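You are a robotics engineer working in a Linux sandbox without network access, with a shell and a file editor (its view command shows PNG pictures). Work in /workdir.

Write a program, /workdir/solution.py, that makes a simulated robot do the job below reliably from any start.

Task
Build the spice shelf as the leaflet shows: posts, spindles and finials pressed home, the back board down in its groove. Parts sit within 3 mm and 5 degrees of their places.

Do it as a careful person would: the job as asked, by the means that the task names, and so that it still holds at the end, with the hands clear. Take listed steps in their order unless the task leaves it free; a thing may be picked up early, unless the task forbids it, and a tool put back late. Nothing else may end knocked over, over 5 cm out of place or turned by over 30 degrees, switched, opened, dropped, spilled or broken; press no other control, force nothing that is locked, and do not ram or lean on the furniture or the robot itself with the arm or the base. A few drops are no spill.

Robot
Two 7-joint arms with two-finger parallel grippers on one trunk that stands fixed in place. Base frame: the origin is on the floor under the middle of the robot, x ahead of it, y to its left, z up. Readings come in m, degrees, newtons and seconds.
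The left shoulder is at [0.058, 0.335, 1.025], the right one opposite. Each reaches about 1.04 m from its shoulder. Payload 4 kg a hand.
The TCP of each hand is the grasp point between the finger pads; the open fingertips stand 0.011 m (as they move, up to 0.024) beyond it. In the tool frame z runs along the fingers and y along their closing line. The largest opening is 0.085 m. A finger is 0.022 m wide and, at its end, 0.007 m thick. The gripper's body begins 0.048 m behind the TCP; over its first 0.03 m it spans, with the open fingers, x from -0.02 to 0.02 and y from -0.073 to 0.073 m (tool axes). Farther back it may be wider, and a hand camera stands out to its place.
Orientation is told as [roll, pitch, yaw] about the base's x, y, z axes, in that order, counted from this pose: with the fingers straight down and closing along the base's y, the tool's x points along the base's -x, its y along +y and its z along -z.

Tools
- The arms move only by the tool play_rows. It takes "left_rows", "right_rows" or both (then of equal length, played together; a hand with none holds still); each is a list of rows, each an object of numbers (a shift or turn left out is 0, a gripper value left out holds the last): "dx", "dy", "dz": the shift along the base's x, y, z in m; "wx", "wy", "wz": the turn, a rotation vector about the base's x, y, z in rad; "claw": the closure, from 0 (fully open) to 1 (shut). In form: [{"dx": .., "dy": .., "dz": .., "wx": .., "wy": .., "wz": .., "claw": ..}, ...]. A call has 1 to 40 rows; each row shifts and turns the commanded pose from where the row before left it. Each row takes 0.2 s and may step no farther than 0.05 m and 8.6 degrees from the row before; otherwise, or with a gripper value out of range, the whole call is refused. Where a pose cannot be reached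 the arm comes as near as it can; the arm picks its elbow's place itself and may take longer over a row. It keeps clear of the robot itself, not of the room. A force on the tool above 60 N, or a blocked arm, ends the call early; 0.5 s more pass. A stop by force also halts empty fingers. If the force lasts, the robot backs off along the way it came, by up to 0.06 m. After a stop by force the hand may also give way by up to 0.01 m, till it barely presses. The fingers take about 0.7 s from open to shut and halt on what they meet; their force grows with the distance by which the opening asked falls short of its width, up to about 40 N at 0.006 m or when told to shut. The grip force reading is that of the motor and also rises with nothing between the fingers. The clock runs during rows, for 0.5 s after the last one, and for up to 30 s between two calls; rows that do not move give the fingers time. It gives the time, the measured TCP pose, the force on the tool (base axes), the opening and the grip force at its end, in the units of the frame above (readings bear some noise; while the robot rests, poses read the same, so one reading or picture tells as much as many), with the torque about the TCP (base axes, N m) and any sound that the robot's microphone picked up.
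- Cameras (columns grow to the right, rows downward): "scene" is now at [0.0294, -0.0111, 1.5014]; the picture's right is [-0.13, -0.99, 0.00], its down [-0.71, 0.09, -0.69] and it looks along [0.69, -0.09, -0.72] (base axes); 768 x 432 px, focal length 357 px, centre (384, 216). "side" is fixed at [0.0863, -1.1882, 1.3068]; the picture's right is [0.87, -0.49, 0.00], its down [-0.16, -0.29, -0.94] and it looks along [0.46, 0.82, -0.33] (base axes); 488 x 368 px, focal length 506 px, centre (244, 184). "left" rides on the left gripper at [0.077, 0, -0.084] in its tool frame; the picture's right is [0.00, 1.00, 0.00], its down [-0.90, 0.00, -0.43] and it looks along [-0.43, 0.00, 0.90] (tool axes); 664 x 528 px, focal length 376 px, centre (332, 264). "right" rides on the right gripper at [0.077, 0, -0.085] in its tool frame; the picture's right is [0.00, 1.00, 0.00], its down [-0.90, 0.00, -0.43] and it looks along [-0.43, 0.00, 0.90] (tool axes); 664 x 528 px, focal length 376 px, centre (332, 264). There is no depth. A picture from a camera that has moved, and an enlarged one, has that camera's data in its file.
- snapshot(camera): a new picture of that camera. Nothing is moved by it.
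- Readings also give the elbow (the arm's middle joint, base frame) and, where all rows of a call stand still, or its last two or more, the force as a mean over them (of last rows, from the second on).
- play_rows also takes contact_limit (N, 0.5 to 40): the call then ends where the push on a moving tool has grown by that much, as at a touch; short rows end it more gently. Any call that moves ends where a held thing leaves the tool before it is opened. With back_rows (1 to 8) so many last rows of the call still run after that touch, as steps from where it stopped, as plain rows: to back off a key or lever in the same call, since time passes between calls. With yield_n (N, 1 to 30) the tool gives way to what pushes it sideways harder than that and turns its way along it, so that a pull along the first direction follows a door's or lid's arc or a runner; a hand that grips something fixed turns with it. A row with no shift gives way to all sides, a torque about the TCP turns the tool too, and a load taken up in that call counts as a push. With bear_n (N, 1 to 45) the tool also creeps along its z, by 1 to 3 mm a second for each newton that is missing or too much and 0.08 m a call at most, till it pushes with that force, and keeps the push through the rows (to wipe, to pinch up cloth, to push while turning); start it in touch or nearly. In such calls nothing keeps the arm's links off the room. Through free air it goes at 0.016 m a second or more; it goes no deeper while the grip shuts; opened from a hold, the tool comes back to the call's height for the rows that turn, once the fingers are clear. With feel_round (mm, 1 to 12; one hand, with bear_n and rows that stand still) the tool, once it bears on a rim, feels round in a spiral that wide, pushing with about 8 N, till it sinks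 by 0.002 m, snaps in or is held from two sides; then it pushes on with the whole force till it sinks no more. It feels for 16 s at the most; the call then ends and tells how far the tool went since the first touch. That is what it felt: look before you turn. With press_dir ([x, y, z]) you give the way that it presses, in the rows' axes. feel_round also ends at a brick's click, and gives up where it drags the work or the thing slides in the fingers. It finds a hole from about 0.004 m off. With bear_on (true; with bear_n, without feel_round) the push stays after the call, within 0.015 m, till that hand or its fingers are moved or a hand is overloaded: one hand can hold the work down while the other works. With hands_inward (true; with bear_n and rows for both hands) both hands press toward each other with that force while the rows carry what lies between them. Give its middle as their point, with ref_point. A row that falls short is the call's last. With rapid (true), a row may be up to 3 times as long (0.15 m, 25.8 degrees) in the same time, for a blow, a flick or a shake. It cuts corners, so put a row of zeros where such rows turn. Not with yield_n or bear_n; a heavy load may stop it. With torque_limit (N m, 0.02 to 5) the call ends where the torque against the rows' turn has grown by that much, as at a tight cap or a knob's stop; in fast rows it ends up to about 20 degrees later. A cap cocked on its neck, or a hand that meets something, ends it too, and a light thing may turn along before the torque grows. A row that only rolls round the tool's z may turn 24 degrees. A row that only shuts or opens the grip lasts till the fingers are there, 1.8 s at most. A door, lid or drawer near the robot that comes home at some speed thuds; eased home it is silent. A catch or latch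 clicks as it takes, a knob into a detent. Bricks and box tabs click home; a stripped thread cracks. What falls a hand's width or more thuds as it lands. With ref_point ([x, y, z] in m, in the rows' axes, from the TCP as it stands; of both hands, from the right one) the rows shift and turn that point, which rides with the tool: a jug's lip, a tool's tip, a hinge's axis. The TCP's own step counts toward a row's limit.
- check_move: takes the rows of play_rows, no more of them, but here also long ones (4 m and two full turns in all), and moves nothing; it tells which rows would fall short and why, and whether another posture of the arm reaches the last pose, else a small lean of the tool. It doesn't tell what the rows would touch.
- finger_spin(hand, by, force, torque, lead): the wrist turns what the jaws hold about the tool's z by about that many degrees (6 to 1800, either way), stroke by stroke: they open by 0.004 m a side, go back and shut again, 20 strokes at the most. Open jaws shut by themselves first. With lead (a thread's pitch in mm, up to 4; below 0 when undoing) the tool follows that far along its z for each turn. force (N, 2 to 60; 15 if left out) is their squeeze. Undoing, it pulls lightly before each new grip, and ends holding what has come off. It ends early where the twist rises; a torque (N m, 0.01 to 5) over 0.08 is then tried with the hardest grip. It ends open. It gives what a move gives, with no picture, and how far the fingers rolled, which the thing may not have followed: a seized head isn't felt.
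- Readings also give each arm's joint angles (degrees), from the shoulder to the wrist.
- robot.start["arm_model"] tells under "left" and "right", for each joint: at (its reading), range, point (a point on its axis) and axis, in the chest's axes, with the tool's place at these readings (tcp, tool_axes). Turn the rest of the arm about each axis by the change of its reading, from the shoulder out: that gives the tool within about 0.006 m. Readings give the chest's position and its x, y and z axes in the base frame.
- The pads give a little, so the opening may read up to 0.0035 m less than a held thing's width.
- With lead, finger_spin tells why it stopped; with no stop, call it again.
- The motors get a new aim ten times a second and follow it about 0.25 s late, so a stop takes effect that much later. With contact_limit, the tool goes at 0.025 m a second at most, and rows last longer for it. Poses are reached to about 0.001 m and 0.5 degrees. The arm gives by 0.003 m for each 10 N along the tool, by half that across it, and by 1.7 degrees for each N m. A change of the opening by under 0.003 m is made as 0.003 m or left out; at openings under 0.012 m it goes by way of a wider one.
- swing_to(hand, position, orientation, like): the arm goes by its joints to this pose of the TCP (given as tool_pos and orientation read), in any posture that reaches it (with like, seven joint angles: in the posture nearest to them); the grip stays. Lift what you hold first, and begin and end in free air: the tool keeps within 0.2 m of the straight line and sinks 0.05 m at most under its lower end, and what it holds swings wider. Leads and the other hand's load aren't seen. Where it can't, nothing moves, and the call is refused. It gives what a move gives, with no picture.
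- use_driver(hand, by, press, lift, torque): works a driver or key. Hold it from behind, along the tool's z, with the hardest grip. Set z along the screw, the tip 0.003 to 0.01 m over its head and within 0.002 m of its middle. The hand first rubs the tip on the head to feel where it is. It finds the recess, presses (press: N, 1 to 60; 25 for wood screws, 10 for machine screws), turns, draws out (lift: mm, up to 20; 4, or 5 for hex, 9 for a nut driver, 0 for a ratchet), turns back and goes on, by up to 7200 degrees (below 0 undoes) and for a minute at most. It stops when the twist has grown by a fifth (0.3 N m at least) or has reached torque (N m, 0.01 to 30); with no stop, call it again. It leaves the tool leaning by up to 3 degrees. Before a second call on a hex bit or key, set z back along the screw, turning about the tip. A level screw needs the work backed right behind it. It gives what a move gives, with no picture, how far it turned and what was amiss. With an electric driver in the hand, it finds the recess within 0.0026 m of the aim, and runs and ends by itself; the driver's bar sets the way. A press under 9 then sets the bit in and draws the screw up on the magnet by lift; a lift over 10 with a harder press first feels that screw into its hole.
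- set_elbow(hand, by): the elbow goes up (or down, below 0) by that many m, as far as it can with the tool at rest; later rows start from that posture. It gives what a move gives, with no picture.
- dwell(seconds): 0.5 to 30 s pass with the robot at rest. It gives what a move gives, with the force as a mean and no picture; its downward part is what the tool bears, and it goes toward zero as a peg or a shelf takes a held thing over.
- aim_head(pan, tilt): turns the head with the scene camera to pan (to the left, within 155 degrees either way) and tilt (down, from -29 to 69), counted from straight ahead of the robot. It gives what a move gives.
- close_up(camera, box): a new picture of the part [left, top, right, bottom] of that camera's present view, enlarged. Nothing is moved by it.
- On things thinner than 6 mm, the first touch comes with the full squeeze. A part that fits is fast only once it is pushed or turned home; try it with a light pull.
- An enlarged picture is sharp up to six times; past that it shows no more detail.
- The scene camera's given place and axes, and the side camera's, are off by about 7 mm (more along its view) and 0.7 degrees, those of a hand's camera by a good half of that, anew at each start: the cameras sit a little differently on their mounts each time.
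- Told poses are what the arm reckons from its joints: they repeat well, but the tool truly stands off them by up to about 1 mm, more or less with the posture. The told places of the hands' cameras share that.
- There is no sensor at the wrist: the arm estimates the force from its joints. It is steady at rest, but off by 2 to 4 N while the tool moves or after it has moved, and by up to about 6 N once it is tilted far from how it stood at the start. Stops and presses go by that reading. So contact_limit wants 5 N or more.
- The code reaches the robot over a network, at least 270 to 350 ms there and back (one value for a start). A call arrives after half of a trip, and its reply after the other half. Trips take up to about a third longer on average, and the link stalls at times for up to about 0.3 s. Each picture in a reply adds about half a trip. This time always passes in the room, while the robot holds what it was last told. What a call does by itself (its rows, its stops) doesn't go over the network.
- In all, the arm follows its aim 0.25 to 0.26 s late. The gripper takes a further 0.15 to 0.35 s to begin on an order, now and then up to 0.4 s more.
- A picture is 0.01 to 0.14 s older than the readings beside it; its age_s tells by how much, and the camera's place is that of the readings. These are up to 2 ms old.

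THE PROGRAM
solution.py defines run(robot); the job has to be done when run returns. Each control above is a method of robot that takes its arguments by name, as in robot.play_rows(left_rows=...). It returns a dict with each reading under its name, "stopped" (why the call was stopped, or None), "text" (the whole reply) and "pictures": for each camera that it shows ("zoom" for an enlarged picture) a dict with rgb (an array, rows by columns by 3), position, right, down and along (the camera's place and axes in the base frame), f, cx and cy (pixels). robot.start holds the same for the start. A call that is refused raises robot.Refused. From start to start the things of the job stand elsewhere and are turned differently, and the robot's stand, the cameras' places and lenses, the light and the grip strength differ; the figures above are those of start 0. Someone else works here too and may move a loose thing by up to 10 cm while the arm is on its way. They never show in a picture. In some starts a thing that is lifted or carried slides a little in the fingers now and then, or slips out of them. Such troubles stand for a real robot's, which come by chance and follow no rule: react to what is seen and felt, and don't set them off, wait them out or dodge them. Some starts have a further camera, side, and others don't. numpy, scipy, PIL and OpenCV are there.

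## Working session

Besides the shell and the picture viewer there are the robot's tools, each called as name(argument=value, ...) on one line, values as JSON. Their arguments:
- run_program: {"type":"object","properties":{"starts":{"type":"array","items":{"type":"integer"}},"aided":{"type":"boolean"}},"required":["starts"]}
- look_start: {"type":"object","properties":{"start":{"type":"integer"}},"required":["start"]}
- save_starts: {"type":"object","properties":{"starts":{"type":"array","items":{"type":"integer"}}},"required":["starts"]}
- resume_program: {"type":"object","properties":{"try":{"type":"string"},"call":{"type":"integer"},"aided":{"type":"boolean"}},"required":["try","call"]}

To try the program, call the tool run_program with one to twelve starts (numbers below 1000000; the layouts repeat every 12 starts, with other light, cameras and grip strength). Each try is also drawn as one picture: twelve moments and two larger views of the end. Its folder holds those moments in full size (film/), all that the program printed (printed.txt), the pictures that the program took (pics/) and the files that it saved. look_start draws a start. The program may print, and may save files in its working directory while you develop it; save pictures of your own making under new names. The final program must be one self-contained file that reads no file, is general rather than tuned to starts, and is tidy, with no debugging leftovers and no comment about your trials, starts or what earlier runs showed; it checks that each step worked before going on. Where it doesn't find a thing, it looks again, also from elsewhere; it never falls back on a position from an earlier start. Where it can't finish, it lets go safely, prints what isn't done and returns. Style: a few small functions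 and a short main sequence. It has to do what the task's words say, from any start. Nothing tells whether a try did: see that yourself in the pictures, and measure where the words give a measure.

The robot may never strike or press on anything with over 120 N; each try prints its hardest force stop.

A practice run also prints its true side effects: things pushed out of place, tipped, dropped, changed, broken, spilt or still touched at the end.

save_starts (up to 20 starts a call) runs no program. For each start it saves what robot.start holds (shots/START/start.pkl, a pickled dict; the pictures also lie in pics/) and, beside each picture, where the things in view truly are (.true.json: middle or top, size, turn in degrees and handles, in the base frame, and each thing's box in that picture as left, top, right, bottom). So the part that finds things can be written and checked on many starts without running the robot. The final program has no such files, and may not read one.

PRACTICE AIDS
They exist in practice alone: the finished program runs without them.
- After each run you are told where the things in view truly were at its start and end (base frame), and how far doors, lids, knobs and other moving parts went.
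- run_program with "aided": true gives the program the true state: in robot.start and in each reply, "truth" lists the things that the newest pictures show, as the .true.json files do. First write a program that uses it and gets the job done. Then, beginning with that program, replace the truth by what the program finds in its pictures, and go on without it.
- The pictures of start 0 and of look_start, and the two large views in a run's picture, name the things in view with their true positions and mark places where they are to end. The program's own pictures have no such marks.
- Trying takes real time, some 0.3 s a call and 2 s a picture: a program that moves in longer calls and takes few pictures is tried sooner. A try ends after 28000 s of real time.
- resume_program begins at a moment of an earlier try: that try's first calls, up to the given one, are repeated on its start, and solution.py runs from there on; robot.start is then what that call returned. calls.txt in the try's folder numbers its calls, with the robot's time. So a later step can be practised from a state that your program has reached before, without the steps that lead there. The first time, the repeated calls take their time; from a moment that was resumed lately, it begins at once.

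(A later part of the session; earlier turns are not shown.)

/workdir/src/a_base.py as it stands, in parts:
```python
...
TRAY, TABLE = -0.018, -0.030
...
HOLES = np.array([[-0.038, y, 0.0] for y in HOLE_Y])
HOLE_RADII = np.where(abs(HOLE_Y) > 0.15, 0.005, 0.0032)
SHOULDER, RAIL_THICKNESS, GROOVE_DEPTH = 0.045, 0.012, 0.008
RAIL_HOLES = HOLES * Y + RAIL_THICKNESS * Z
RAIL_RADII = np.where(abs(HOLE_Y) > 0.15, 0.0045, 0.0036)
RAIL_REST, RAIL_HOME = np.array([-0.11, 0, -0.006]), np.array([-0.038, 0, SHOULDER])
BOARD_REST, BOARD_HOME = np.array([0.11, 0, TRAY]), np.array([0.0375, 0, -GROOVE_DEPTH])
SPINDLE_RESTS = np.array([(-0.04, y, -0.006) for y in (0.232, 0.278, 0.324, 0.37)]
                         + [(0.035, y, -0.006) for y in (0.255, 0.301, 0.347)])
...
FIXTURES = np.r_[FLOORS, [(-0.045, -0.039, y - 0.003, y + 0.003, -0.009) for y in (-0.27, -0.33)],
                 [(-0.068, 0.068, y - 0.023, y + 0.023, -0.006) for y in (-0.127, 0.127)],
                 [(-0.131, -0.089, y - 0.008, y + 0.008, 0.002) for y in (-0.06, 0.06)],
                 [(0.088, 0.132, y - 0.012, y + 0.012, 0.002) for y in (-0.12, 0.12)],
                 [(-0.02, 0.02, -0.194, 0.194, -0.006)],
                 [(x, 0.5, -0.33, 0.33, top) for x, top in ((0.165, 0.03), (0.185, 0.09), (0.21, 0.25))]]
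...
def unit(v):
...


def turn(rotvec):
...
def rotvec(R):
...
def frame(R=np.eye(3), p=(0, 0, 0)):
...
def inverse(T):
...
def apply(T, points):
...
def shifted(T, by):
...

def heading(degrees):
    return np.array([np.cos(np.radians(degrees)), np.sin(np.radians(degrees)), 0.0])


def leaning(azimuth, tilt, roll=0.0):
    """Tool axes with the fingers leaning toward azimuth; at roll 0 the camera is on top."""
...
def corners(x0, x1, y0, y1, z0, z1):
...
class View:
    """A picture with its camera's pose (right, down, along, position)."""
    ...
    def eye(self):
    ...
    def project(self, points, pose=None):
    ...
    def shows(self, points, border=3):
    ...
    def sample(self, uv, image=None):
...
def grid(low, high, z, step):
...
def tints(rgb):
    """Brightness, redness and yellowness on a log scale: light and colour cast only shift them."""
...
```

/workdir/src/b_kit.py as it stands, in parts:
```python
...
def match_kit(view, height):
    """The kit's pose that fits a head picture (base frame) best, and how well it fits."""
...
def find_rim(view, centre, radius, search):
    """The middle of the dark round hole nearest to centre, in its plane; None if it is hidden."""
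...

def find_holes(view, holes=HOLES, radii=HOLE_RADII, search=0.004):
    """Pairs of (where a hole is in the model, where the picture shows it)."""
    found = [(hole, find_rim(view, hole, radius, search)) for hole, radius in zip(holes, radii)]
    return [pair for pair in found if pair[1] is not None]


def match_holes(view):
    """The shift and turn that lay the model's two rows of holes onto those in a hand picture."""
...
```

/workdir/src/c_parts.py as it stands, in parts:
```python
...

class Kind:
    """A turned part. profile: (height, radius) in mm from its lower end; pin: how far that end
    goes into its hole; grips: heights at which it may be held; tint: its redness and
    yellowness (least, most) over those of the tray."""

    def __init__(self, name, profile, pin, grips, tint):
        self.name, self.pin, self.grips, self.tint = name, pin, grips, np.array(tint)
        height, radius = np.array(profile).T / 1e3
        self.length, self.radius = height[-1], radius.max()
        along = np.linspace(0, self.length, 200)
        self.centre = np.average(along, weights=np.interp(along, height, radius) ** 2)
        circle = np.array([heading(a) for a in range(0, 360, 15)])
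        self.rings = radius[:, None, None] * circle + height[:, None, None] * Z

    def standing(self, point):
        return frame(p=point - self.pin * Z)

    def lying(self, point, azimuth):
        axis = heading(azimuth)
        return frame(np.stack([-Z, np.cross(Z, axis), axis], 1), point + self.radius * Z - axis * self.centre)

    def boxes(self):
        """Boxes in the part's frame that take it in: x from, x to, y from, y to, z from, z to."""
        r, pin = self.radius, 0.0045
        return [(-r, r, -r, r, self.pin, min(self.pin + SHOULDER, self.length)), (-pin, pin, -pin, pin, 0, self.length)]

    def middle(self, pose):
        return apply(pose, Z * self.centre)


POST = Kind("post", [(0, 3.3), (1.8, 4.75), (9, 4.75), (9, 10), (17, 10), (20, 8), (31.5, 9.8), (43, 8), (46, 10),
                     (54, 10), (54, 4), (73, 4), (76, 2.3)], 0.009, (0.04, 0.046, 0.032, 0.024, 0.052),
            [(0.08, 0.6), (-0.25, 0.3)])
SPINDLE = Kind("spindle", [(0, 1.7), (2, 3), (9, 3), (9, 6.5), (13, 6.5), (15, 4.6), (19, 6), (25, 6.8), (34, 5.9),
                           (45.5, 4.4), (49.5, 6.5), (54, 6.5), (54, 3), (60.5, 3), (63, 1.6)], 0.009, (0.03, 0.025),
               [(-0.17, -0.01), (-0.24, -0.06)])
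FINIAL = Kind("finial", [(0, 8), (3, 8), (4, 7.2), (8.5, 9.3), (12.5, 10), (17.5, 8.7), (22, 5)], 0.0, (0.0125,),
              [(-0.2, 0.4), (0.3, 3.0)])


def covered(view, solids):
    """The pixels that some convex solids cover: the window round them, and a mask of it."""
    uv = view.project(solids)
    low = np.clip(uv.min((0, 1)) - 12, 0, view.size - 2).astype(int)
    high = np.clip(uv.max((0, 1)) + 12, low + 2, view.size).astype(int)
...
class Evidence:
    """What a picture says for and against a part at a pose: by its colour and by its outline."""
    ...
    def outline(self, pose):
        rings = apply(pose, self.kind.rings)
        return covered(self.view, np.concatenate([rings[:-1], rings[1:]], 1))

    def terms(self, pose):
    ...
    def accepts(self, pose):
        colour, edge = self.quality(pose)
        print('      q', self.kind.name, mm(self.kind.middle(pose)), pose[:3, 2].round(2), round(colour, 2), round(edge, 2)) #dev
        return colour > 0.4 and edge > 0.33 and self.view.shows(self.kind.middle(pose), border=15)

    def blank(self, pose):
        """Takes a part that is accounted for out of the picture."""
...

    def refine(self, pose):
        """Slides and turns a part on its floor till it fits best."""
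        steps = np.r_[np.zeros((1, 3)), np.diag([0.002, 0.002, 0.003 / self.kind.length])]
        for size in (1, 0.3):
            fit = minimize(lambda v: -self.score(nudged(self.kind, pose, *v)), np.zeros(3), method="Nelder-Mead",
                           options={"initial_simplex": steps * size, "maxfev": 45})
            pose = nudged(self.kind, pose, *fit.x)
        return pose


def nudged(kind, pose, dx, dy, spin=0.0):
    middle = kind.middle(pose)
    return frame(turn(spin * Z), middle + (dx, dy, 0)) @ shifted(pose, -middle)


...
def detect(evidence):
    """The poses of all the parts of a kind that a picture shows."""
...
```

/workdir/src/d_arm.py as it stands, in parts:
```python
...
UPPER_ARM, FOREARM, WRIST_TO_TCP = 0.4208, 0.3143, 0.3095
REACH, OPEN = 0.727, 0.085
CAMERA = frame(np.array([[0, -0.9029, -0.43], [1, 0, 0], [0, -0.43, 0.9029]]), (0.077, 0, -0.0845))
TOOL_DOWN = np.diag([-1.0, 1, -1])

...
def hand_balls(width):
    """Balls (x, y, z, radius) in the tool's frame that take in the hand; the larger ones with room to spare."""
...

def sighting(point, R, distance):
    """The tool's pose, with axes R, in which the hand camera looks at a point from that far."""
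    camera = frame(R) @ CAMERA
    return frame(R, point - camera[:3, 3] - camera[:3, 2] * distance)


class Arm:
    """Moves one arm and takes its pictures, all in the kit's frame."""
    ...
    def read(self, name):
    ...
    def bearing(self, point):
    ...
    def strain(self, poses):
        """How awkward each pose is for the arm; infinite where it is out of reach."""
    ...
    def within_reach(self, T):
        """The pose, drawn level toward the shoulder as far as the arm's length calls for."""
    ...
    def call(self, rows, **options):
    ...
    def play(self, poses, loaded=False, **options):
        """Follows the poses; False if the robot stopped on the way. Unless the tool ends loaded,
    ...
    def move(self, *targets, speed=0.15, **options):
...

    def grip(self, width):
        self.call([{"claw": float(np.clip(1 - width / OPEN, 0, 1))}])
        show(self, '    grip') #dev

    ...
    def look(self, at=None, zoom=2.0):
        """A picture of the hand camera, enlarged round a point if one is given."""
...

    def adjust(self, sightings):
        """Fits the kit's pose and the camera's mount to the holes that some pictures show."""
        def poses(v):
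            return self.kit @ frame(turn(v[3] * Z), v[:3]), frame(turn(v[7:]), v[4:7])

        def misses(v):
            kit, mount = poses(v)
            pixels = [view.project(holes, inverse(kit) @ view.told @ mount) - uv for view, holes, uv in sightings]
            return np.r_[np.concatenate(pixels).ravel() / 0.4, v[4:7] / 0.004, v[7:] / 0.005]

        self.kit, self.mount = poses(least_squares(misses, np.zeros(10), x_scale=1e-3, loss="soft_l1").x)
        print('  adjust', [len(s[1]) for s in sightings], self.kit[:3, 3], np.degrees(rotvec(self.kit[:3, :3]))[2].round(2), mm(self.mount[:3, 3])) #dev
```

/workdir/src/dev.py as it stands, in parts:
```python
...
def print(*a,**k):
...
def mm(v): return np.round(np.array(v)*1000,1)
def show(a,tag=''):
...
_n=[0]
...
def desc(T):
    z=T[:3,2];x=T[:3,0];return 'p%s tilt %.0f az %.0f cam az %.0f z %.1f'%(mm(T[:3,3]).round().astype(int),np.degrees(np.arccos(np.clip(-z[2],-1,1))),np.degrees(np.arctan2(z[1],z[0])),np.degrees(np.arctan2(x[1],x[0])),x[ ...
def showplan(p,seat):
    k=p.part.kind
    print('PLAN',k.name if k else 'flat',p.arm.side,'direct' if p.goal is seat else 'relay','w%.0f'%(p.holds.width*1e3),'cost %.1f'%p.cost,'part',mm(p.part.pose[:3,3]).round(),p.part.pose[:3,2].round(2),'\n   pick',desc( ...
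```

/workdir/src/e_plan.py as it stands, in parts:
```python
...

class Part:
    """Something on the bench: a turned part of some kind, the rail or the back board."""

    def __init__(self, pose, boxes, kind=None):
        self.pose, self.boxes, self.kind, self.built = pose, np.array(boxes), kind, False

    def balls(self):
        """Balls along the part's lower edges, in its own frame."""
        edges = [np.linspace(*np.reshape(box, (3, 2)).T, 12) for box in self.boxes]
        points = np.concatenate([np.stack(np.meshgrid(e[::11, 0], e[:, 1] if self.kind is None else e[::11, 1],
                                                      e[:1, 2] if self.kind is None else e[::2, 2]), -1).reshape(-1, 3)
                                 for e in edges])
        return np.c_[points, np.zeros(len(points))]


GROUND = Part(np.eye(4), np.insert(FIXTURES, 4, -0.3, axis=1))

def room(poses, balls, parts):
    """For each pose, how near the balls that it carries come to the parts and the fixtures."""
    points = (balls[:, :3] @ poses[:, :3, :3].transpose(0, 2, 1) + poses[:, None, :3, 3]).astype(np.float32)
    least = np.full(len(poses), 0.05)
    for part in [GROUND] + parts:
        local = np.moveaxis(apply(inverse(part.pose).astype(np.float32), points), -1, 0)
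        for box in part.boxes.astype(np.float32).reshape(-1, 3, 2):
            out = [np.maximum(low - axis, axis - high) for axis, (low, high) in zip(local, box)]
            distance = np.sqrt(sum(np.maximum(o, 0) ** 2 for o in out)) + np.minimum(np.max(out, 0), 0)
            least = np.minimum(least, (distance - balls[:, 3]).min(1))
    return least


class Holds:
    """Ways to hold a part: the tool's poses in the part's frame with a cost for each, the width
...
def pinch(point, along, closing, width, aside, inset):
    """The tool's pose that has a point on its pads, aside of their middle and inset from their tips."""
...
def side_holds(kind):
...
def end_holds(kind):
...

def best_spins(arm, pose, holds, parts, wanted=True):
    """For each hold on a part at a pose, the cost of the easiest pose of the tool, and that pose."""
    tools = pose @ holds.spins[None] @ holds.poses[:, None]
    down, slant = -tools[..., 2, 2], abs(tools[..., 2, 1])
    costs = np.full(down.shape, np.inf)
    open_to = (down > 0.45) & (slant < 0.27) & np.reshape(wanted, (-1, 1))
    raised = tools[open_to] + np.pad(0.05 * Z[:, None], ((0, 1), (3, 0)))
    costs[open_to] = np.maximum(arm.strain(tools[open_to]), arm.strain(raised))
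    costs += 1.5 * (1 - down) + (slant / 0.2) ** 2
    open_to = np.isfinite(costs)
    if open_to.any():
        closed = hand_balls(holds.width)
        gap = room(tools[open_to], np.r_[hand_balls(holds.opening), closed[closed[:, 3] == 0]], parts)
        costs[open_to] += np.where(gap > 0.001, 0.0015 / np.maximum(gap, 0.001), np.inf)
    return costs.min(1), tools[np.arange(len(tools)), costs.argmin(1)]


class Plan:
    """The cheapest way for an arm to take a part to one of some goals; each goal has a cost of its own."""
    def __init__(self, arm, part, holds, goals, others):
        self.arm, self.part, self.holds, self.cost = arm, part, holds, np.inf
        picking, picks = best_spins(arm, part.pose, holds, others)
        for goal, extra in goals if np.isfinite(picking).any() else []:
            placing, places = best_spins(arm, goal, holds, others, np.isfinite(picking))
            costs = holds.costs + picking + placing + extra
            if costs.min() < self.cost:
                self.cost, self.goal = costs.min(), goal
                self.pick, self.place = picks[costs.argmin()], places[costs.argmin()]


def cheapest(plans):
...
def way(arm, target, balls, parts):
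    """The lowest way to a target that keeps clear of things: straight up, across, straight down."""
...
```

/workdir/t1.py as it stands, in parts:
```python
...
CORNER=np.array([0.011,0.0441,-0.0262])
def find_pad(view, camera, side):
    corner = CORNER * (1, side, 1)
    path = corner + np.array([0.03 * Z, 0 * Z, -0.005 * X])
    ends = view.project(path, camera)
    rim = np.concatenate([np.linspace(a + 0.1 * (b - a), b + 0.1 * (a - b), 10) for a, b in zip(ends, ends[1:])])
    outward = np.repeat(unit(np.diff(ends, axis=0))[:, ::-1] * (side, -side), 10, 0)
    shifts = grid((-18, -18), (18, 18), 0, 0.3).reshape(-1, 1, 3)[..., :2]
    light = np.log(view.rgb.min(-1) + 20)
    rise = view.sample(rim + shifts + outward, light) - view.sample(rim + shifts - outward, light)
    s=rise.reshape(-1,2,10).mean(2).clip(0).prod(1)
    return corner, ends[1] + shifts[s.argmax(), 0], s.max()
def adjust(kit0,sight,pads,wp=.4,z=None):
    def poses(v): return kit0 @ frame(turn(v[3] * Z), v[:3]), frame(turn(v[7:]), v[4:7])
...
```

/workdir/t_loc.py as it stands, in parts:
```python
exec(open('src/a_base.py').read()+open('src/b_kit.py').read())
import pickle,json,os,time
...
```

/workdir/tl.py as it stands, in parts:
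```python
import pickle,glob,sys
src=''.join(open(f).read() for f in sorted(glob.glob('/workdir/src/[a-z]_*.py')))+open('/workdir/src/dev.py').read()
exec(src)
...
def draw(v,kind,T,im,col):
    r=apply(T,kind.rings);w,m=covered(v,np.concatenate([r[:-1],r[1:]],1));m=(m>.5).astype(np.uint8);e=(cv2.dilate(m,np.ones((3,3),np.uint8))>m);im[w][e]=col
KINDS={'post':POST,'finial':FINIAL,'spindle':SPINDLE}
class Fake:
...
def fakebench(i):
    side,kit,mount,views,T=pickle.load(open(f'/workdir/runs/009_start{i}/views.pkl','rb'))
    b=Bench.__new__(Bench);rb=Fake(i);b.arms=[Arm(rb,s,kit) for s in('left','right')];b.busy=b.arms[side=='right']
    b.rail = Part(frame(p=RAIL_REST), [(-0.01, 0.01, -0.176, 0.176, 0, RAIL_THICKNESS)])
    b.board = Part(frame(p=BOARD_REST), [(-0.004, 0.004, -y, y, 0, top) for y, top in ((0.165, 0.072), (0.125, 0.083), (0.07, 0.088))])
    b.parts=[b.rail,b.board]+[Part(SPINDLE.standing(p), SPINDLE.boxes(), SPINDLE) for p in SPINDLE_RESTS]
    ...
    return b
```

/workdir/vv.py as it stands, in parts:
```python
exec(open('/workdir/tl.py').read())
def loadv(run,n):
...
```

View /workdir/pics/t2.png

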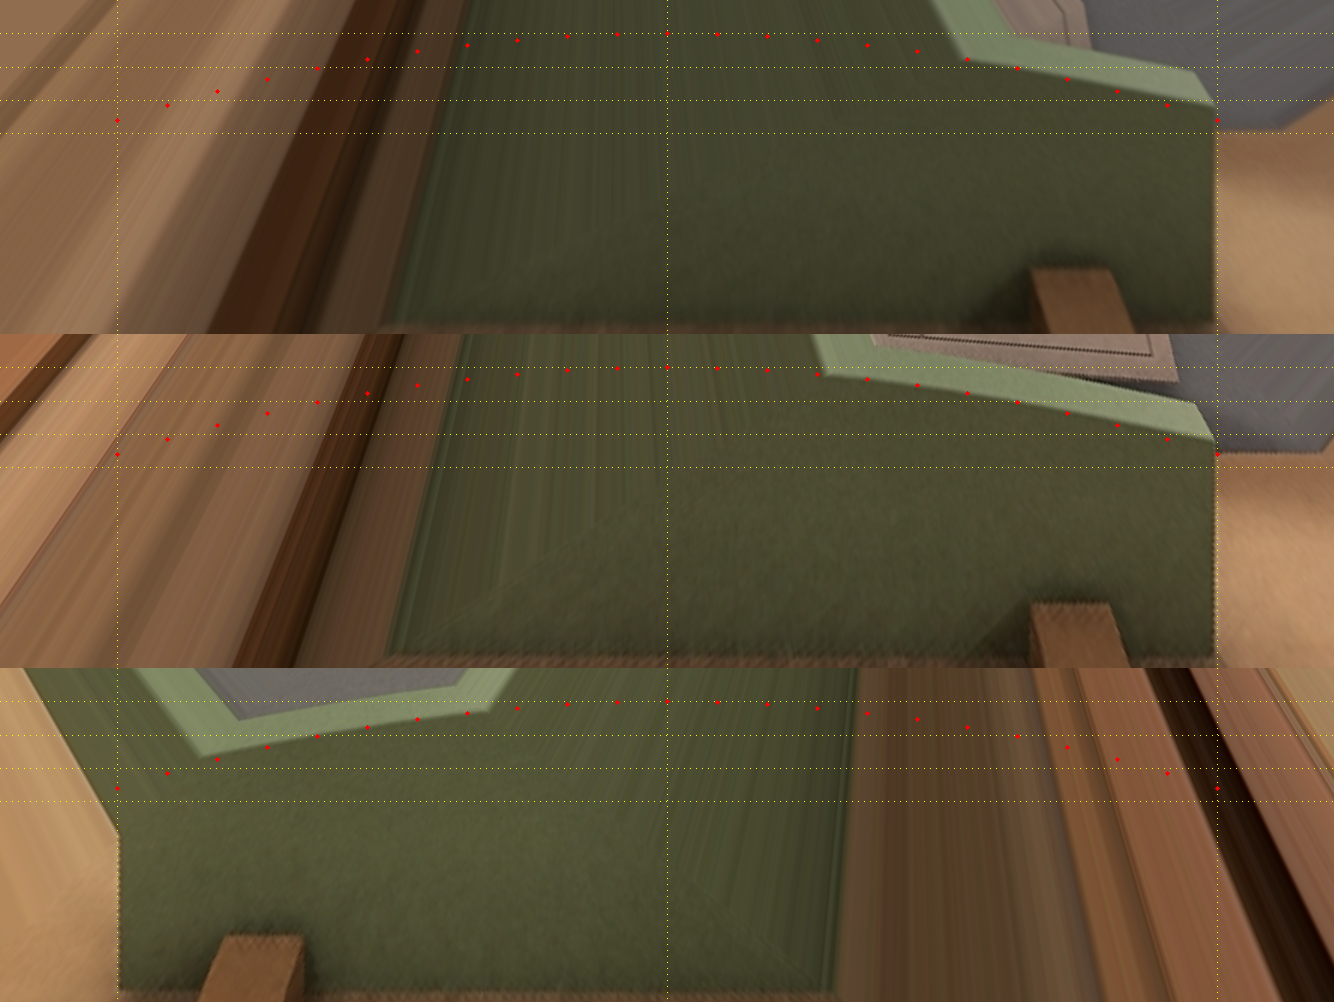

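```bash
cd /workdir && cp -r src src_v1 && python3 - <<'EOF'
import re
p='src/b_kit.py';s=open(p).read()
s=s.replace('''def find_holes(view, holes=HOLES, radii=HOLE_RADII, search=0.004):
    """Pairs of (where a hole is in the model, where the picture shows it)."""
    found = [(hole, find_rim(view, hole, radius, search)) for hole, radius in zip(holes, radii)]
    return [pair for pair in found if pair[1] is not None]
''','''def find_holes(view, holes, radii, search):
    """Those of the holes that a picture shows, and their pixels."""
    rims = [find_rim(view, hole, radius, search) for hole, radius in zip(holes, radii)]
    seen = [i for i, rim in enumerate(rims) if rim is not None]
    return holes[seen], view.project(np.reshape([rims[i] for i in seen], (-1, 3)))


def fit_holes(view, holes, pixels, slack):
    """The motion that lays holes onto their pixels; slack is its likely shift and turn about their middle."""
    def motion(v):
        return frame(turn(v[3:]), holes.mean(0) + v[:3]) @ frame(p=-holes.mean(0))

    def misses(v):
        return np.r_[(view.project(apply(motion(v * slack), holes)) - pixels).ravel() / 0.4, v]

    return motion(least_squares(misses, np.zeros(6), loss="soft_l1").x * slack)
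''')
open(p,'w').write(s)

p='src/c_parts.py';s=open(p).read()
a=s.index('class Kind:');b=s.index('POST = ')
s=s[:a]+'''class Kind:
    """A part's shape in its own frame. solids: convex pieces, by their corners; boxes: they take it
    in; tint: its redness and yellowness (least, most) over those of the tray."""

    def __init__(self, name, solids, boxes, tint=()):
        self.name, self.solids, self.boxes, self.tint = name, np.array(solids), np.array(boxes), np.array(tint)
        self.length, self.centre = np.ptp(self.solids, axis=(0, 1)).max(), self.solids[..., 2].mean()
        self.points = np.array([point for box in self.boxes.reshape(-1, 3, 2) for point in itertools.product(
            *(np.linspace(low, high, 2 + int((high - low) / 0.016)) for low, high in box))])

    def middle(self, pose):
        return apply(pose, Z * self.centre)


class Turned(Kind):
    """profile: (height, radius) in mm from the lower end; pin: how far that end goes into its
    hole; grips: heights at which it may be held."""

    def __init__(self, name, profile, pin, grips, tint):
        height, radius = np.array(profile).T / 1e3
        rings = radius[:, None, None] * [heading(a) for a in range(0, 360, 15)] + height[:, None, None] * Z
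        r, thin, top = radius.max(), radius[-2 if pin else -1], height[-1]
        super().__init__(name, np.concatenate([rings[:-1], rings[1:]], 1),
                         [(-r, r, -r, r, pin, min(pin + SHOULDER, top)), (-thin, thin, -thin, thin, 0, top)], tint)
        along = np.linspace(0, top, 200)
        self.centre = np.average(along, weights=np.interp(along, height, radius) ** 2)
        self.pin, self.grips, self.radius = pin, grips, r

    def standing(self, point):
        return frame(p=point - self.pin * Z)

    def lying(self, point, azimuth):
        axis = heading(azimuth)
        return frame(np.stack([-Z, np.cross(Z, axis), axis], 1), point + self.radius * Z - axis * self.centre)


'''+s[b:]
s=s.replace('= Kind("post"','= Turned("post"').replace('= Kind("spindle"','= Turned("spindle"').replace('= Kind("finial"','= Turned("finial"')
s=s.replace('''              [(-0.2, 0.4), (0.3, 3.0)])
''','''              [(-0.2, 0.4), (0.3, 3.0)])
RAIL = Kind("rail", [corners(-0.01, 0.01, -0.176, 0.176, 0, RAIL_THICKNESS)], [(-0.01, 0.01, -0.176, 0.176, 0, RAIL_THICKNESS)])
BOARD = Kind("back board", [[(x, 0.165 * y, z) for x in (-0.004, 0.004) for y in np.linspace(-1, 1, 13)
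                             for z in (0, 0.066 + 0.022 * np.cos(y * np.pi / 2))]],
             [(-0.004, 0.004, -y, y, 0, top) for y, top in ((0.165, 0.074), (0.125, 0.083), (0.07, 0.088))],
             [(-0.45, -0.15), (-0.17, 0.25)])
''')
s=s.replace('''        rings = apply(pose, self.kind.rings)
        return covered(self.view, np.concatenate([rings[:-1], rings[1:]], 1))
''','''        return covered(self.view, apply(pose, self.kind.solids))
''')
s=s.replace("return colour > 0.4 and edge > 0.33 and","return edge > 0.33 and colour + 3 * edge > 1.4 and")
s=s.replace('''    def refine(self, pose):
        """Slides and turns a part on its floor till it fits best."""
''','''    def refine(self, pose, axes=np.eye(3)):
        """Slides a part along the first two axes, and turns it about the third, till it fits best."""
''')
s=s.replace("nudged(self.kind, pose, *v)), np","nudged(self.kind, pose, *v, axes)), np").replace("nudged(self.kind, pose, *fit.x)","nudged(self.kind, pose, *fit.x, axes)")
s=s.replace('''def nudged(kind, pose, dx, dy, spin=0.0):
    middle = kind.middle(pose)
    return frame(turn(spin * Z), middle + (dx, dy, 0)) @ shifted(pose, -middle)
''','''def nudged(kind, pose, dx, dy, spin, axes=np.eye(3)):
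    return shifted(pivoted(pose, spin * axes[2], kind.middle(pose)), dx * axes[0] + dy * axes[1])
''')
open(p,'w').write(s)

p='src/a_base.py';s=open(p).read()
s=s.replace('''def heading(''','''def pivoted(T, rotation, point):
    return frame(turn(rotation), point) @ shifted(T, -point)


def heading(''')
open(p,'w').write(s)

p='src/d_arm.py';s=open(p).read()
s=s.replace('''TOOL_DOWN =''','''PAD_CORNER = np.array([0.011, 0.0441, -0.0262])
TOOL_DOWN =''')
s=s.replace('''def sighting(''','''def find_pad(view, camera, side):
    """The pixel of the corner at which an open finger's bright metal meets its dark pad."""
    ends = view.project(PAD_CORNER * (1, side, 1) + np.array([0.03 * Z, 0 * Z, -0.005 * X]), camera)
    rim = np.concatenate([np.linspace(a, b, 12)[1:-1] for a, b in zip(ends, ends[1:])])
    outward = np.repeat(unit(np.diff(ends, axis=0))[:, ::-1] * (side, -side), 10, 0)
    shifts = grid((-18, -18), (18, 18), 0, 0.3).reshape(-1, 1, 3)[..., :2]
    light = np.log(view.rgb.min(-1) + 20)
    rise = view.sample(rim + shifts + outward, light) - view.sample(rim + shifts - outward, light)
    return ends[1] + shifts[rise.reshape(-1, 2, 10).mean(2).clip(0).prod(1).argmax(), 0]


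def sighting(''')
s=s.replace('''    def grip(self, width):''','''    def probe(self, shift, force):
        """Goes straight on till the push has grown by a force; True if it came to that."""
        start, along = self.aim, unit(shift)
        if self.move(shifted(start, shift), loaded=True, contact_limit=force):
            return False
        self.base_aim = self.kit @ shifted(start, along * ((self.pose - start)[:3, 3] @ along))
        return True

    def grip(self, width):''')
s=s.replace('''    def adjust(self, sightings):
        """Fits the kit's pose and the camera's mount to the holes that some pictures show."""''','''    def adjust(self, sightings, pads=()):
        """Fits the kit's pose and the camera's mount to the holes and the pads that some pictures show."""''')
s=s.replace('''            return np.r_[np.concatenate(pixels).ravel() / 0.4''','''            pixels += [2 * (view.project([corner], CAMERA @ mount) - uv) for view, corner, uv in pads]
            return np.r_[np.concatenate(pixels).ravel() / 0.4''')
open(p,'w').write(s)

p='src/e_plan.py';s=open(p).read()
a=s.index('class Part:');b=s.index('def room(')
s=s[:a]+'''class Part:
    def __init__(self, kind, pose):
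        self.kind, self.pose, self.built = kind, pose, False

    @property
    def middle(self):
        return self.kind.middle(self.pose)


'''+s[b:]
s=s.replace('''    for part in [GROUND] + parts:
        local = np.moveaxis(apply(inverse(part.pose).astype(np.float32), points), -1, 0)
        for box in part.boxes.astype''','''    for pose, boxes in [(np.eye(4), np.insert(FIXTURES, 4, -0.3, axis=1))] + [(p.pose, p.kind.boxes) for p in parts]:
        local = np.moveaxis(apply(inverse(pose).astype(np.float32), points), -1, 0)
        for box in boxes.astype''')
s=s.replace('''def best_spins(''','''def strip_holds(height, width, opening, insets):
    """Holds across the middle of the rail or the back board, with the hand leaning along it."""
    rated = [(pinch(height * Z, np.sin(angle) * Y - np.cos(angle) * Z, flip * X, width, 0, inset), (0.008 / inset) ** 2)
             for angle in np.radians(np.arange(-45, 46, 5)) for flip in (1, -1) for inset in insets]
    return Holds(rated, width, opening)


def best_spins(''')
s=s.replace('''        self.arm, self.part, self.holds, self.cost = arm, part, holds, np.inf
''','''        self.arm, self.part, self.holds, self.start, self.cost = arm, part, holds, part.pose, np.inf
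''')
open(p,'w').write(s)
EOF
cat > src/f_steps.py <<'EOF'

# ---------------------------------------------------------------- the bench

class Unfinished(Exception):
    """A step can't be done."""


class Dropped(Exception):
    """The part has left the fingers."""


LOOKOUTS = [np.array([x, y, TRAY]) for x, y in ((-0.01, -0.3), (-0.19, -0.2), (-0.19, 0.1), (-0.01, 0), (-0.01, 0.3),
                                                  (-0.19, 0.38), (-0.12, -0.48), (0.1, -0.2), (0.1, 0.2))]


class Bench:
    """The two arms, and what is known of the parts."""

    def __init__(self, robot):
        _, kit = match_kit(View(robot.start["pictures"]["scene"]), 0.77)
        self.arms, self.busy = [Arm(robot, side, kit) for side in ("left", "right")], None
        self.rail, self.board = Part(RAIL, frame(p=RAIL_REST)), Part(BOARD, frame(p=BOARD_REST))
        self.parts = [self.rail, self.board] + [Part(SPINDLE, SPINDLE.standing(p)) for p in SPINDLE_RESTS]
        for arm in self.arms:
            arm.swing(arm.rest)

    def others(self, part):
        return [other for other in self.parts if other is not part]

    def loose(self, kind):
        return [part for part in self.parts if part.kind is kind and not part.built]

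    def use(self, arm):
        """Sends the other arm aside, and gauges this one's camera at its first use."""
        if self.busy not in (None, arm):
            self.travel(self.busy, self.busy.rest)
        self.busy = arm
        if arm and arm.tray_tint is None:
            self.calibrate(arm)

    def travel(self, arm, target, load=None, hold=None):
        balls = hand_balls(arm.width)
        if load:
            balls = np.r_[balls, np.pad(apply(hold, load.kind.points), ((0, 0), (0, 1)))]
        poses = way(arm, target, balls, self.others(load))
        arm.play(poses + poses[-1:] * 2)
        if load and (arm.width < 0.004 or "left the tool" in arm.reading["text"]):
            raise Dropped

    def viewpoint(self, arm, point, distance):
        """The cost and the pose of the best look straight down on a point."""
        poses = np.array([sighting(point, leaning(arm.bearing(point) + swing, tilt), distance)
                          for tilt in (25, 32, 40, 48) for swing in (0, -30, 30, -60, 60)])
        costs = arm.strain(poses) + 0.1 * np.arange(len(poses))
        costs[room(poses, hand_balls(OPEN), self.parts) < 0.012] = np.inf
        return costs.min(), poses[costs.argmin()]

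    def look_down(self, point, distance):
        """Brings an open hand's camera over a point; the arm, or None if neither gets there."""
        costs = [self.viewpoint(arm, point, distance)[0] + 1.5 * (arm is not self.busy)
                 + 3 * np.linalg.norm(point - arm.shoulder) for arm in self.arms]
        if not np.isfinite(min(costs)):
            return None
        arm = self.arms[int(np.argmin(costs))]
        self.use(arm)
        self.travel(arm, self.viewpoint(arm, point, distance)[1])
        arm.grip(OPEN) if arm.width < 0.08 else None
        return arm

    def calibrate(self, arm):
        """Finds the kit and the camera's mount exactly, from the shelf's holes seen from three sides."""
        point, sightings = np.array([-0.045, 0.03 * arm.sign, 0]), []
        for swing, tilt, distance in ((0, 22, 0.27), (75, 25, 0.21), (-75, 25, 0.21)):
            self.travel(arm, sighting(point, leaning(arm.bearing(point) + swing, tilt), distance))
            view = arm.look()
            if not sightings:
                arm.kit = arm.kit @ match_holes(view)
                view.pose = inverse(arm.kit) @ view.told
                tray = grid((-0.095, -0.15), (-0.07, 0.15), TRAY, 0.003)
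                arm.tray_tint = np.median(view.sample(view.project(tray), tints(view.rgb))[view.shows(tray)], 0)[1:]
            sightings.append((view, *find_holes(view, HOLES, HOLE_RADII, 0.014)))
            arm.adjust(sightings)
        arm.adjust(sightings, [(view, PAD_CORNER * (1, side, 1), np.median(
            [find_pad(each, CAMERA @ arm.mount, side) for each, _, _ in sightings], 0)) for side in (1, -1)])
        for other in self.arms:
            if other.tray_tint is None:
                other.kit = arm.kit

    def evidence(self, view, kind, sought=None):
        evidence = Evidence(view, kind)
        for part in self.others(sought):
            if part.kind is kind:
                evidence.blank(part.pose)
        return evidence

    def search(self, kind, near, count=1):
        """Looks over the bench, beginning near a point, till it knows of so many loose parts of a kind."""
        for point in [near] + sorted(LOOKOUTS, key=lambda point: np.linalg.norm(point - near)):
            if len(self.loose(kind)) >= count:
                return
            arm = self.look_down(point, 0.3) if point is near or np.linalg.norm(point - near) > 0.05 else None
            if arm:
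                view = arm.look()
                for each in {kind, FINIAL, POST}:
                    self.parts += [Part(each, pose) for pose in detect(self.evidence(view, each))]
        if len(self.loose(kind)) < count:
            raise Unfinished(f"a {kind.name} can't be found")

    def locate(self, part, view):
        """Updates a part's pose from a picture, or forgets a part that isn't there."""
        evidence = self.evidence(view, part.kind, part)
        if evidence.accepts(pose := evidence.refine(part.pose)):
            part.pose = pose
        elif poses := detect(evidence):
            part.pose = min(poses, key=lambda T: np.linalg.norm(T[:3, 3] - part.pose[:3, 3]))
        else:
            self.parts.remove(part)
        return part in self.parts

    def staging(self, part, seat):
        """Free places on the tray where a part can be laid, each with the cost of building it in from there."""
        kind, others = part.kind, self.others(part)
        spots = np.array([frame(p=p) for p in grid((-0.1, -0.37), (0.11, 0.38), TRAY + 0.045, 0.01).reshape(-1, 3)])
        ring = np.array([np.r_[r * heading(a) - 0.039 * Z, 0] for a in range(0, 360, 15) for r in (0.01, 0.02, 0.03, 0.04)])
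        free = spots[room(spots, ring, others) > 0.0055][:, :3, 3] - 0.045 * Z
        goals = []
        for arm in self.arms:
            spot = min(free, key=lambda p: abs(np.linalg.norm(p - arm.shoulder) - 0.65) + 0.3 * abs(p[1] - part.pose[1, 3]))
            for swing in range(-90, 91, 30):
                pose = kind.lying(spot, arm.bearing(spot) + 180 + swing)
                goals.append((pose, Plan(arm, Part(kind, pose), side_holds(kind), [(seat, 0)], others).cost))
        return [goal for goal in goals if np.isfinite(goal[1])]

    def direct(self, parts, holds, seat):
        return cheapest(Plan(arm, part, holds, [(seat, 0.5 * (arm is not self.busy))], self.others(part))
                        for arm in self.arms for part in parts)

    def plan(self, kind, seat):
        """How to build in one of the loose parts, or else how to lay one so that this can be done."""
        parts = sorted(self.loose(kind), key=lambda part: abs(part.pose[1, 3] - seat[1, 3]))[:2]
        plan = self.direct(parts, side_holds(kind), seat)
        if plan is None or plan.cost > 8:
            plans = [plan] if plan else []
            for part in parts:
                goals = [(pose, cost + 1) for pose, cost in self.staging(part, seat)]
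                plans += [Plan(arm, part, holds, goals, self.others(part))
                          for arm in self.arms for holds in (side_holds(kind), end_holds(kind))]
            plan = cheapest(plans)
        if plan is None:
            raise Unfinished(f"no {kind.name} can be gripped")
        return plan

    def approach(self, plan):
        """Brings the hand over a part and gives a picture from there."""
        showplan(plan) #dev
        self.use(plan.arm)
        plan.arm.grip(plan.holds.opening)
        self.travel(plan.arm, shifted(plan.pick, 0.05 * Z))
        return plan.arm.look()


def take(plan):
    """Grips a part where it has last been seen. Gives its pose in the tool's frame, or None."""
    arm, part = plan.arm, plan.part
    shift, upright = part.middle - part.kind.middle(plan.start), isinstance(part.kind, Turned) and part.pose[2, 2] > 0.9
    tool = shifted(plan.pick, shift) if upright else part.pose @ inverse(plan.start) @ plan.pick
    print('  shift', mm(shift), np.degrees(rotvec(tool[:3, :3] @ plan.pick[:3, :3].T)).round(1)) #dev
    if np.linalg.norm(shift) > 0.005 or part.pose[:3, 2] @ plan.start[:3, 2] < 0.98:
        return None
    arm.move(shifted(tool, 0.03 * Z), speed=0.1)
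    if arm.move(tool, contact_limit=10):
        arm.grip(0)
        if abs(arm.width - plan.holds.width) < 0.003:
            planned, seen = inverse(plan.pick) @ plan.start, inverse(arm.pose) @ part.pose
            hold = shifted(planned, (part.kind.middle(seen) - part.kind.middle(planned)) * (1, 0, 1))
            print('  took', round(arm.width * 1e3, 1), mm(hold[:3, 3])) #dev
            return hold
    let_go(plan)
    return None


def let_go(plan):
    plan.arm.grip(plan.holds.opening)
    plan.arm.move(plan.arm.within_reach(shifted(plan.arm.pose, 0.045 * Z)), speed=0.1)


def placing(plan, hold):
    """The tool's pose that has the held part at its goal."""
    return plan.place @ inverse(plan.pick) @ plan.start @ inverse(hold) if False else \
        frame(plan.place[:3, :3] @ inverse(plan.pick)[:3, :3] @ plan.start[:3, :3], plan.goal[:3, 3]) @ inverse(hold)


# ---------------------------------------------------------------- posts, spindles and finials

def lay(bench, plan, hold):
    arm, part, tool = plan.arm, plan.part, placing(plan, hold)
    bench.travel(arm, shifted(tool, 0.015 * Z), part, hold)
    arm.move(tool, contact_limit=6)
    part.pose = plan.goal
    let_go(plan)


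def overlook(tool, point):
    """A pose over the tool's, as far back as it takes for the camera to see a point past the fingers."""
    for back in np.arange(0.015, 0.09, 0.005):
        pose = shifted(tool, 0.025 * Z - back * unit(tool[:3, 0] * (1, 1, 0)))
        seen = apply(inverse(pose @ CAMERA), point)
        if seen[1] < -0.1 * seen[2]:
            break
    return pose


def press(bench, plan, hold):
    """Sets a held part on its place and presses it till it snaps home."""
    arm, part = plan.arm, plan.part
    arm.look() #dev
    bench.travel(arm, overlook(placing(plan, hold), plan.goal[:3, 3] + part.kind.pin * Z), part, hold)
    view = arm.look()
    note(hold=hold, kind=part.kind.name) #dev
    tool = placing(plan, hold)
    holes, pixels = find_holes(view, HOLES, HOLE_RADII, 0.004)
    if len(holes):
        error = apply(fit_holes(view, holes, pixels, [0.003, 0.003, 0.0007, 0, 0, 0.002]), plan.goal[:3, 3]) - plan.goal[:3, 3]
        print('  holes', len(holes), mm(error)) #dev
        tool = shifted(tool, error)
    arm.move(shifted(tool, 0.025 * Z), shifted(tool, 0.017 * Z), speed=0.07)
    arm.heard = ""
    arm.move(shifted(tool, -0.008 * Z), contact_limit=7)
    print('  touch', mm(arm.pose[:3, 3] - tool[:3, 3])) #dev
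    if arm.pose[2, 3] > tool[2, 3] + 0.004:
        arm.call([{}] * 10, bear_n=28, feel_round=4, press_dir=[0, 0, -1])
        arm.base_aim = arm.base_pose
        show(arm, '    feel') #dev
    if "snap" not in arm.heard:
        arm.probe(-0.04 * Z, 28)
    print('  pressed', mm(arm.pose[:3, 3] - tool[:3, 3]), 'snap' in arm.heard) #dev
    arm.look() #dev
    part.built, part.pose = True, plan.goal
    let_go(plan)


def fit_turned(bench, kind, point):
    """Finds a post, spindle or finial and presses it home at a point."""
    seat, near = kind.standing(point), LOOKOUTS[0]
    for _ in range(12):
        bench.search(kind, near)
        plan = bench.plan(kind, seat)
        near = plan.part.middle * (1, 1, 0)
        hold = take(plan) if bench.locate(plan.part, bench.approach(plan)) else None
        try:
            if hold is not None and plan.goal is seat:
                return press(bench, plan, hold)
            if hold is not None:
                lay(bench, plan, hold)
        except Dropped:
            print('DROPPED', mm(plan.arm.pose[:3, 3])) #dev
            bench.parts.remove(plan.part)
            near = plan.arm.pose[:3, 3] * (1, 1, 0)
    raise Unfinished(f"a {kind.name} won't go in")


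# ---------------------------------------------------------------- the rail

def locate_rail(view, pose, slack):
    holes, pixels = find_holes(view, apply(pose, RAIL_HOLES), RAIL_RADII, 0.012)
    print('  rail holes', len(holes)) #dev
    return fit_holes(view, holes, pixels, slack) @ pose if len(holes) > 1 else None


def fit_rail(bench):
    rail = bench.rail
    plan = bench.direct([rail], strip_holds(RAIL_THICKNESS / 2, 0.02, 0.034, (0.007, 0.009)), frame(p=RAIL_HOME))
    arm, view = plan.arm, bench.approach(plan)
    rail.pose = locate_rail(view, rail.pose, [0.01, 0.01, 0.0007, 0, 0, 0.03])
    evidence = Evidence(view, SPINDLE)
    poses = [(part.pose, evidence.refine(part.pose)) for part in bench.parts if part.kind is SPINDLE and view.shows(part.middle, 40)]
    errors = [(seen - pose)[:3, 3] for pose, seen in poses if evidence.accepts(seen)]
    print('  spindles', mm(errors).tolist()) #dev
    hold = take(plan)
    tool = shifted(placing(plan, hold), np.median(errors, 0))
    bench.travel(arm, shifted(tool, 0.035 * Z), rail, hold)
    seen = locate_rail(arm.look(), arm.pose @ hold, [0.001, 0.005, 0.003, 0.02, 0, 0.002])
    print('  in hand', mm((seen - arm.pose @ hold)[:3, 3]), np.degrees(rotvec(seen[:3, :3])).round(2)) #dev
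    arm.move(shifted(tool, 0.027 * Z), speed=0.05)
    arm.move(shifted(tool, -0.01 * Z), contact_limit=10)
    print('  touch', mm(arm.pose[:3, 3] - tool[:3, 3])) #dev
    arm.look() #dev
    rail.built, rail.pose = True, plan.goal
    let_go(plan)
    arm.look() #dev


# ---------------------------------------------------------------- the back board

def fit_board(bench):
    board = bench.board
    evidence = Evidence(bench.look_down(np.array([0.05, 0, 0.03]), 0.3).look(), BOARD)
    board.pose = evidence.refine(board.pose)
    evidence.accepts(board.pose)
    print('  board', mm(board.pose[:3, 3]), np.degrees(rotvec(board.pose[:3, :3])).round(2)) #dev
    standing = board.pose
    for lean in np.radians([0, 9.5]):
        board.pose = pivoted(standing, -lean * Y, standing[:3, 3] + 0.03 * Z)
        plan = bench.direct([board], strip_holds(0.078, 0.008, 0.036, (0.016,)), frame(p=BOARD_HOME))
        if plan:
            break
    arm = plan.arm
    bench.approach(plan)
    hold = take(plan)
    arm.move(shifted(arm.pose, 0.035 * board.pose[:3, 2]), speed=0.05)
    flat = frame(p=(0.02, 0, 0)) @ inverse(hold)
    bench.travel(arm, shifted(flat, 0.015 * Z), board, hold)
    arm.move(shifted(flat, 0.012 * Z))
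    arm.probe(-0.03 * Z, 10)
    print('  flat', mm(arm.pose[:3, 3] - flat[:3, 3])) #dev
    hold = shifted(inverse(arm.pose) @ shifted(arm.pose @ hold, -Z * (arm.pose @ hold)[2, 3]), 0)
    corner = np.array([0.0335, 0.165, 0])

    def tipped(shift, lean, pitch):
        return shifted(pivoted(frame(p=BOARD_HOME * (1, 1, 0)), np.radians([-pitch, -lean, 0]), corner), shift) @ inverse(hold)

    arm.move(shifted(arm.pose, 0.012 * Z), tipped((0.003, -0.012, 0.008), 6, 2.5), speed=0.05)
    arm.move(tipped((0.003, -0.012, -0.003), 6, 2.5), tipped((-0.004, -0.012, -0.0035), 6, 2.5),
             tipped((-0.002, -0.012, -0.004), 6, 2.5), speed=0.01, loaded=True)
    arm.probe(0.027 * Y, 7)
    dy = (arm.aim - tipped((0, 0, 0), 6, 2.5))[1, 3]
    print('  wall', mm(dy)) #dev
    arm.move(*(tipped((-0.002, dy + 0.001, -0.004), 6, pitch) for pitch in np.linspace(2.5, 0, 8)),
             *(tipped((0, dy, -0.004), lean, 0) for lean in (4, 2, 0)), speed=0.01, loaded=True)
    arm.probe(-0.02 * Z, 15)
    print('  depth', mm((arm.pose @ hold)[:3, 3]), np.degrees(rotvec((arm.pose @ hold)[:3, :3])).round(2)) #dev
    arm.look() #dev
    board.built, board.pose = True, plan.goal
    let_go(plan)
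    arm.look() #dev
EOF
cat > exp6.py <<'EOF'

def run(robot):
    import traceback
    try:
        b = Bench(robot)
        b.search(POST, LOOKOUTS[0], 2)
        b.search(FINIAL, LOOKOUTS[0], 2)
        for p in b.parts[9:]: print('FOUND', p.kind.name, mm(p.kind.middle(p.pose)), p.pose[:3,2].round(2))
        for k in (8, 0):
            fit_turned(b, POST, HOLES[k])
        for h in HOLES[1:8]:
            fit_turned(b, SPINDLE, h)
        fit_rail(b)
        for k in (8, 0):
            fit_turned(b, FINIAL, HOLES[k] + 0.057 * Z)
        fit_board(b)
        b.use(None)
    except Exception:
        print(traceback.format_exc())
EOF
python3 - <<'EOF'
p='/workdir/src/dev.py';s=open(p).read()
a=s.index('def showplan')
s=s[:a]+'''def showplan(p):
    k=p.part.kind
    print('PLAN',k.name,p.arm.side,'direct' if p.goal[2,2]>.9 else 'relay','w%.0f'%(p.holds.width*1e3),'cost %.1f'%p.cost,'part',mm(p.part.middle).round(),p.part.pose[:3,2].round(2),'\\n   pick',desc(p.pick),'| place',desc(p.place),'| hold',mm((inverse(p.pick)@p.part.pose)[:3,3]))
def note(**k):
    pickle.dump(k,open('v/%03d.note'%_n[0],'wb'))
'''
s=s.replace("<.06]","<.07]")
open(p,'w').write(s)
p='/workdir/tl.py';s=open(p).read()
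a=s.index("    b.rail = Part");
s=s[:a]+'''    b.rail,b.board=Part(RAIL, frame(p=RAIL_REST)), Part(BOARD, frame(p=BOARD_REST))
    b.parts=[b.rail,b.board]+[Part(SPINDLE,SPINDLE.standing(p)) for p in SPINDLE_RESTS]
    b.parts+=[Part(KINDS[n],P) for n,P in pickle.load(open(f'/workdir/lay/lay{i}.pkl','rb'))]
    return b
'''
s=s.replace("r=apply(T,kind.rings);w,m=covered(v,np.concatenate([r[:-1],r[1:]],1))","w,m=covered(v,apply(T,kind.solids))").replace("'spindle':SPINDLE}","'spindle':SPINDLE,'rail':RAIL,'back board':BOARD}")
open(p,'w').write(s)
EOF
cat > t3.py <<'EOF'
exec(open('/workdir/tl.py').read())
for i in (0,1,5,6,7,8):
    b=fakebench(i);b.parts=b.parts[:2]+[Part(SPINDLE,SPINDLE.standing(h)) for h in HOLES[1:8]]+[Part(POST,POST.standing(HOLES[k])) for k in (0,8)]
    p=b.direct([b.rail], strip_holds(RAIL_THICKNESS / 2, 0.02, 0.034, (0.007, 0.009)), frame(p=RAIL_HOME));print(i);showplan(p)
    b.rail.pose=frame(p=RAIL_HOME);standing=b.board.pose
    for lean in np.radians([0, 9.5]):
        b.board.pose = pivoted(standing, -lean * Y, standing[:3, 3] + 0.03 * Z)
        plan = b.direct([b.board], strip_holds(0.078, 0.008, 0.036, (0.016,)), frame(p=BOARD_HOME))
        if plan: break
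    showplan(plan) if plan else print('none')
EOF
python3 t3.py
```

```text
0
PLAN rail right direct w20 cost 1.6 part [-110.    0.    0.] [0. 0. 1.] 
   pick p[-110    0   14] tilt 0 az 0 cam az 90 z 0.0 | place p[-38   0  66] tilt 0 az 0 cam az 90 z 0.0 | hold [ 0.   0.  20.5]
PLAN back board right direct w8 cost 3.5 part [108.   0.  21.] [-0.17  0.    0.99] 
   pick p[101  -4  66] tilt 36 az 77 cam az 97 z 0.6 | place p[38 -4 76] tilt 35 az 90 cam az 90 z 0.6 | hold [-44.7  -0.   71.7]
1
PLAN rail right direct w20 cost 1.6 part [-110.    0.    0.] [0. 0. 1.] 
   pick p[-110   -2   14] tilt 10 az 90 cam az 90 z 0.2 | place p[-38  -2  65] tilt 10 az 90 cam az 90 z 0.2 | hold [-1.   0.  20.4]
none
5
PLAN rail left direct w20 cost 1.5 part [-110.    0.    0.] [0. 0. 1.] 
   pick p[-110    0   14] tilt 0 az 0 cam az -90 z 0.0 | place p[-38   0  66] tilt 0 az 0 cam az -90 z 0.0 | hold [ 0.   0.  20.5]
PLAN back board left direct w8 cost 0.5 part [110.   0.  21.] [0. 0. 1.] 
   pick p[110   0  68] tilt 0 az 0 cam az -90 z 0.0 | place p[38  0 78] tilt 0 az 0 cam az -90 z 0.0 | hold [ 0.   0.  85.8]
6
PLAN rail right direct w20 cost 1.7 part [-110.    0.    0.] [0. 0. 1.] 
   pick p[-110   -4   14] tilt 15 az 90 cam az 90 z 0.3 | place p[-38  -4  65] tilt 15 az 90 cam az 90 z 0.3 | hold [-1.6  0.  20.3]
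none
7
PLAN rail left direct w20 cost 1.5 part [-110.    0.    0.] [0. 0. 1.] 
   pick p[-110    0   14] tilt 0 az 0 cam az -90 z 0.0 | place p[-38   0  66] tilt 0 az 0 cam az -90 z 0.0 | hold [ 0.   0.  20.5]
PLAN back board left direct w8 cost 0.5 part [110.   0.  21.] [0. 0. 1.] 
   pick p[110   0  68] tilt 0 az 0 cam az -90 z 0.0 | place p[38  0 78] tilt 0 az 0 cam az -90 z 0.0 | hold [ 0.   0.  85.8]
8
PLAN rail right direct w20 cost 1.6 part [-110.    0.    0.] [0. 0. 1.] 
   pick p[-110    0   14] tilt 0 az 0 cam az 90 z 0.0 | place p[-38   0  66] tilt 0 az 0 cam az 90 z 0.0 | hold [ 0.   0.  20.5]
none
```

```bash
cd /workdir && cat > t3.py <<'EOF'
exec(open('/workdir/tl.py').read())
for i in (0,1,6,8):
    b=fakebench(i);standing=b.board.pose;print(i)
    for lean in (8,9.5,11,12.5):
        P=pivoted(standing, -np.radians(lean) * Y, standing[:3, 3] + 0.03 * Z)
        out=[]
        for off in (0,.03):
          for up in (0,.05):
            best=min((np.linalg.norm((P@pinch(.078*Z-s*off*Y,s*np.sin(a)*Y-np.cos(a)*Z,X,.008,0,.016))@[0,0,-WRIST_TO_TCP,1]+[0,0,up,0]-np.r_[arm.shoulder,1]),np.degrees(a).round()) for arm,s in zip(b.arms,(-1,1)) for a in np.radians(np.arange(0,66,5)))
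            out.append('%.4f@%d'%best)
        print('  ',lean,*out)
EOF
python3 t3.py
```

```text
0
   8 0.7291@35 0.7347@40 0.7283@30 0.7347@35
   9.5 0.7211@35 0.7270@35 0.7198@30 0.7267@35
   11 0.7127@30 0.7189@35 0.7113@25 0.7183@30
   12.5 0.7043@30 0.7109@35 0.7026@25 0.7099@30
1
   8 0.7327@45 0.7355@50 0.7300@45 0.7335@50
   9.5 0.7256@45 0.7289@50 0.7225@40 0.7266@45
   11 0.7186@40 0.7222@45 0.7150@40 0.7195@45
   12.5 0.7111@40 0.7152@45 0.7075@40 0.7123@40
6
   8 0.7368@45 0.7393@50 0.7338@45 0.7367@55
   9.5 0.7298@45 0.7328@50 0.7265@40 0.7302@50
   11 0.7228@45 0.7262@45 0.7190@40 0.7232@45
   12.5 0.7155@40 0.7192@45 0.7115@40 0.7161@45
8
   8 0.7307@40 0.7349@45 0.7291@35 0.7342@40
   9.5 0.7232@40 0.7278@45 0.7211@35 0.7265@40
   11 0.7154@35 0.7203@40 0.7131@35 0.7189@40
   12.5 0.7075@35 0.7128@40 0.7050@30 0.7110@35
```

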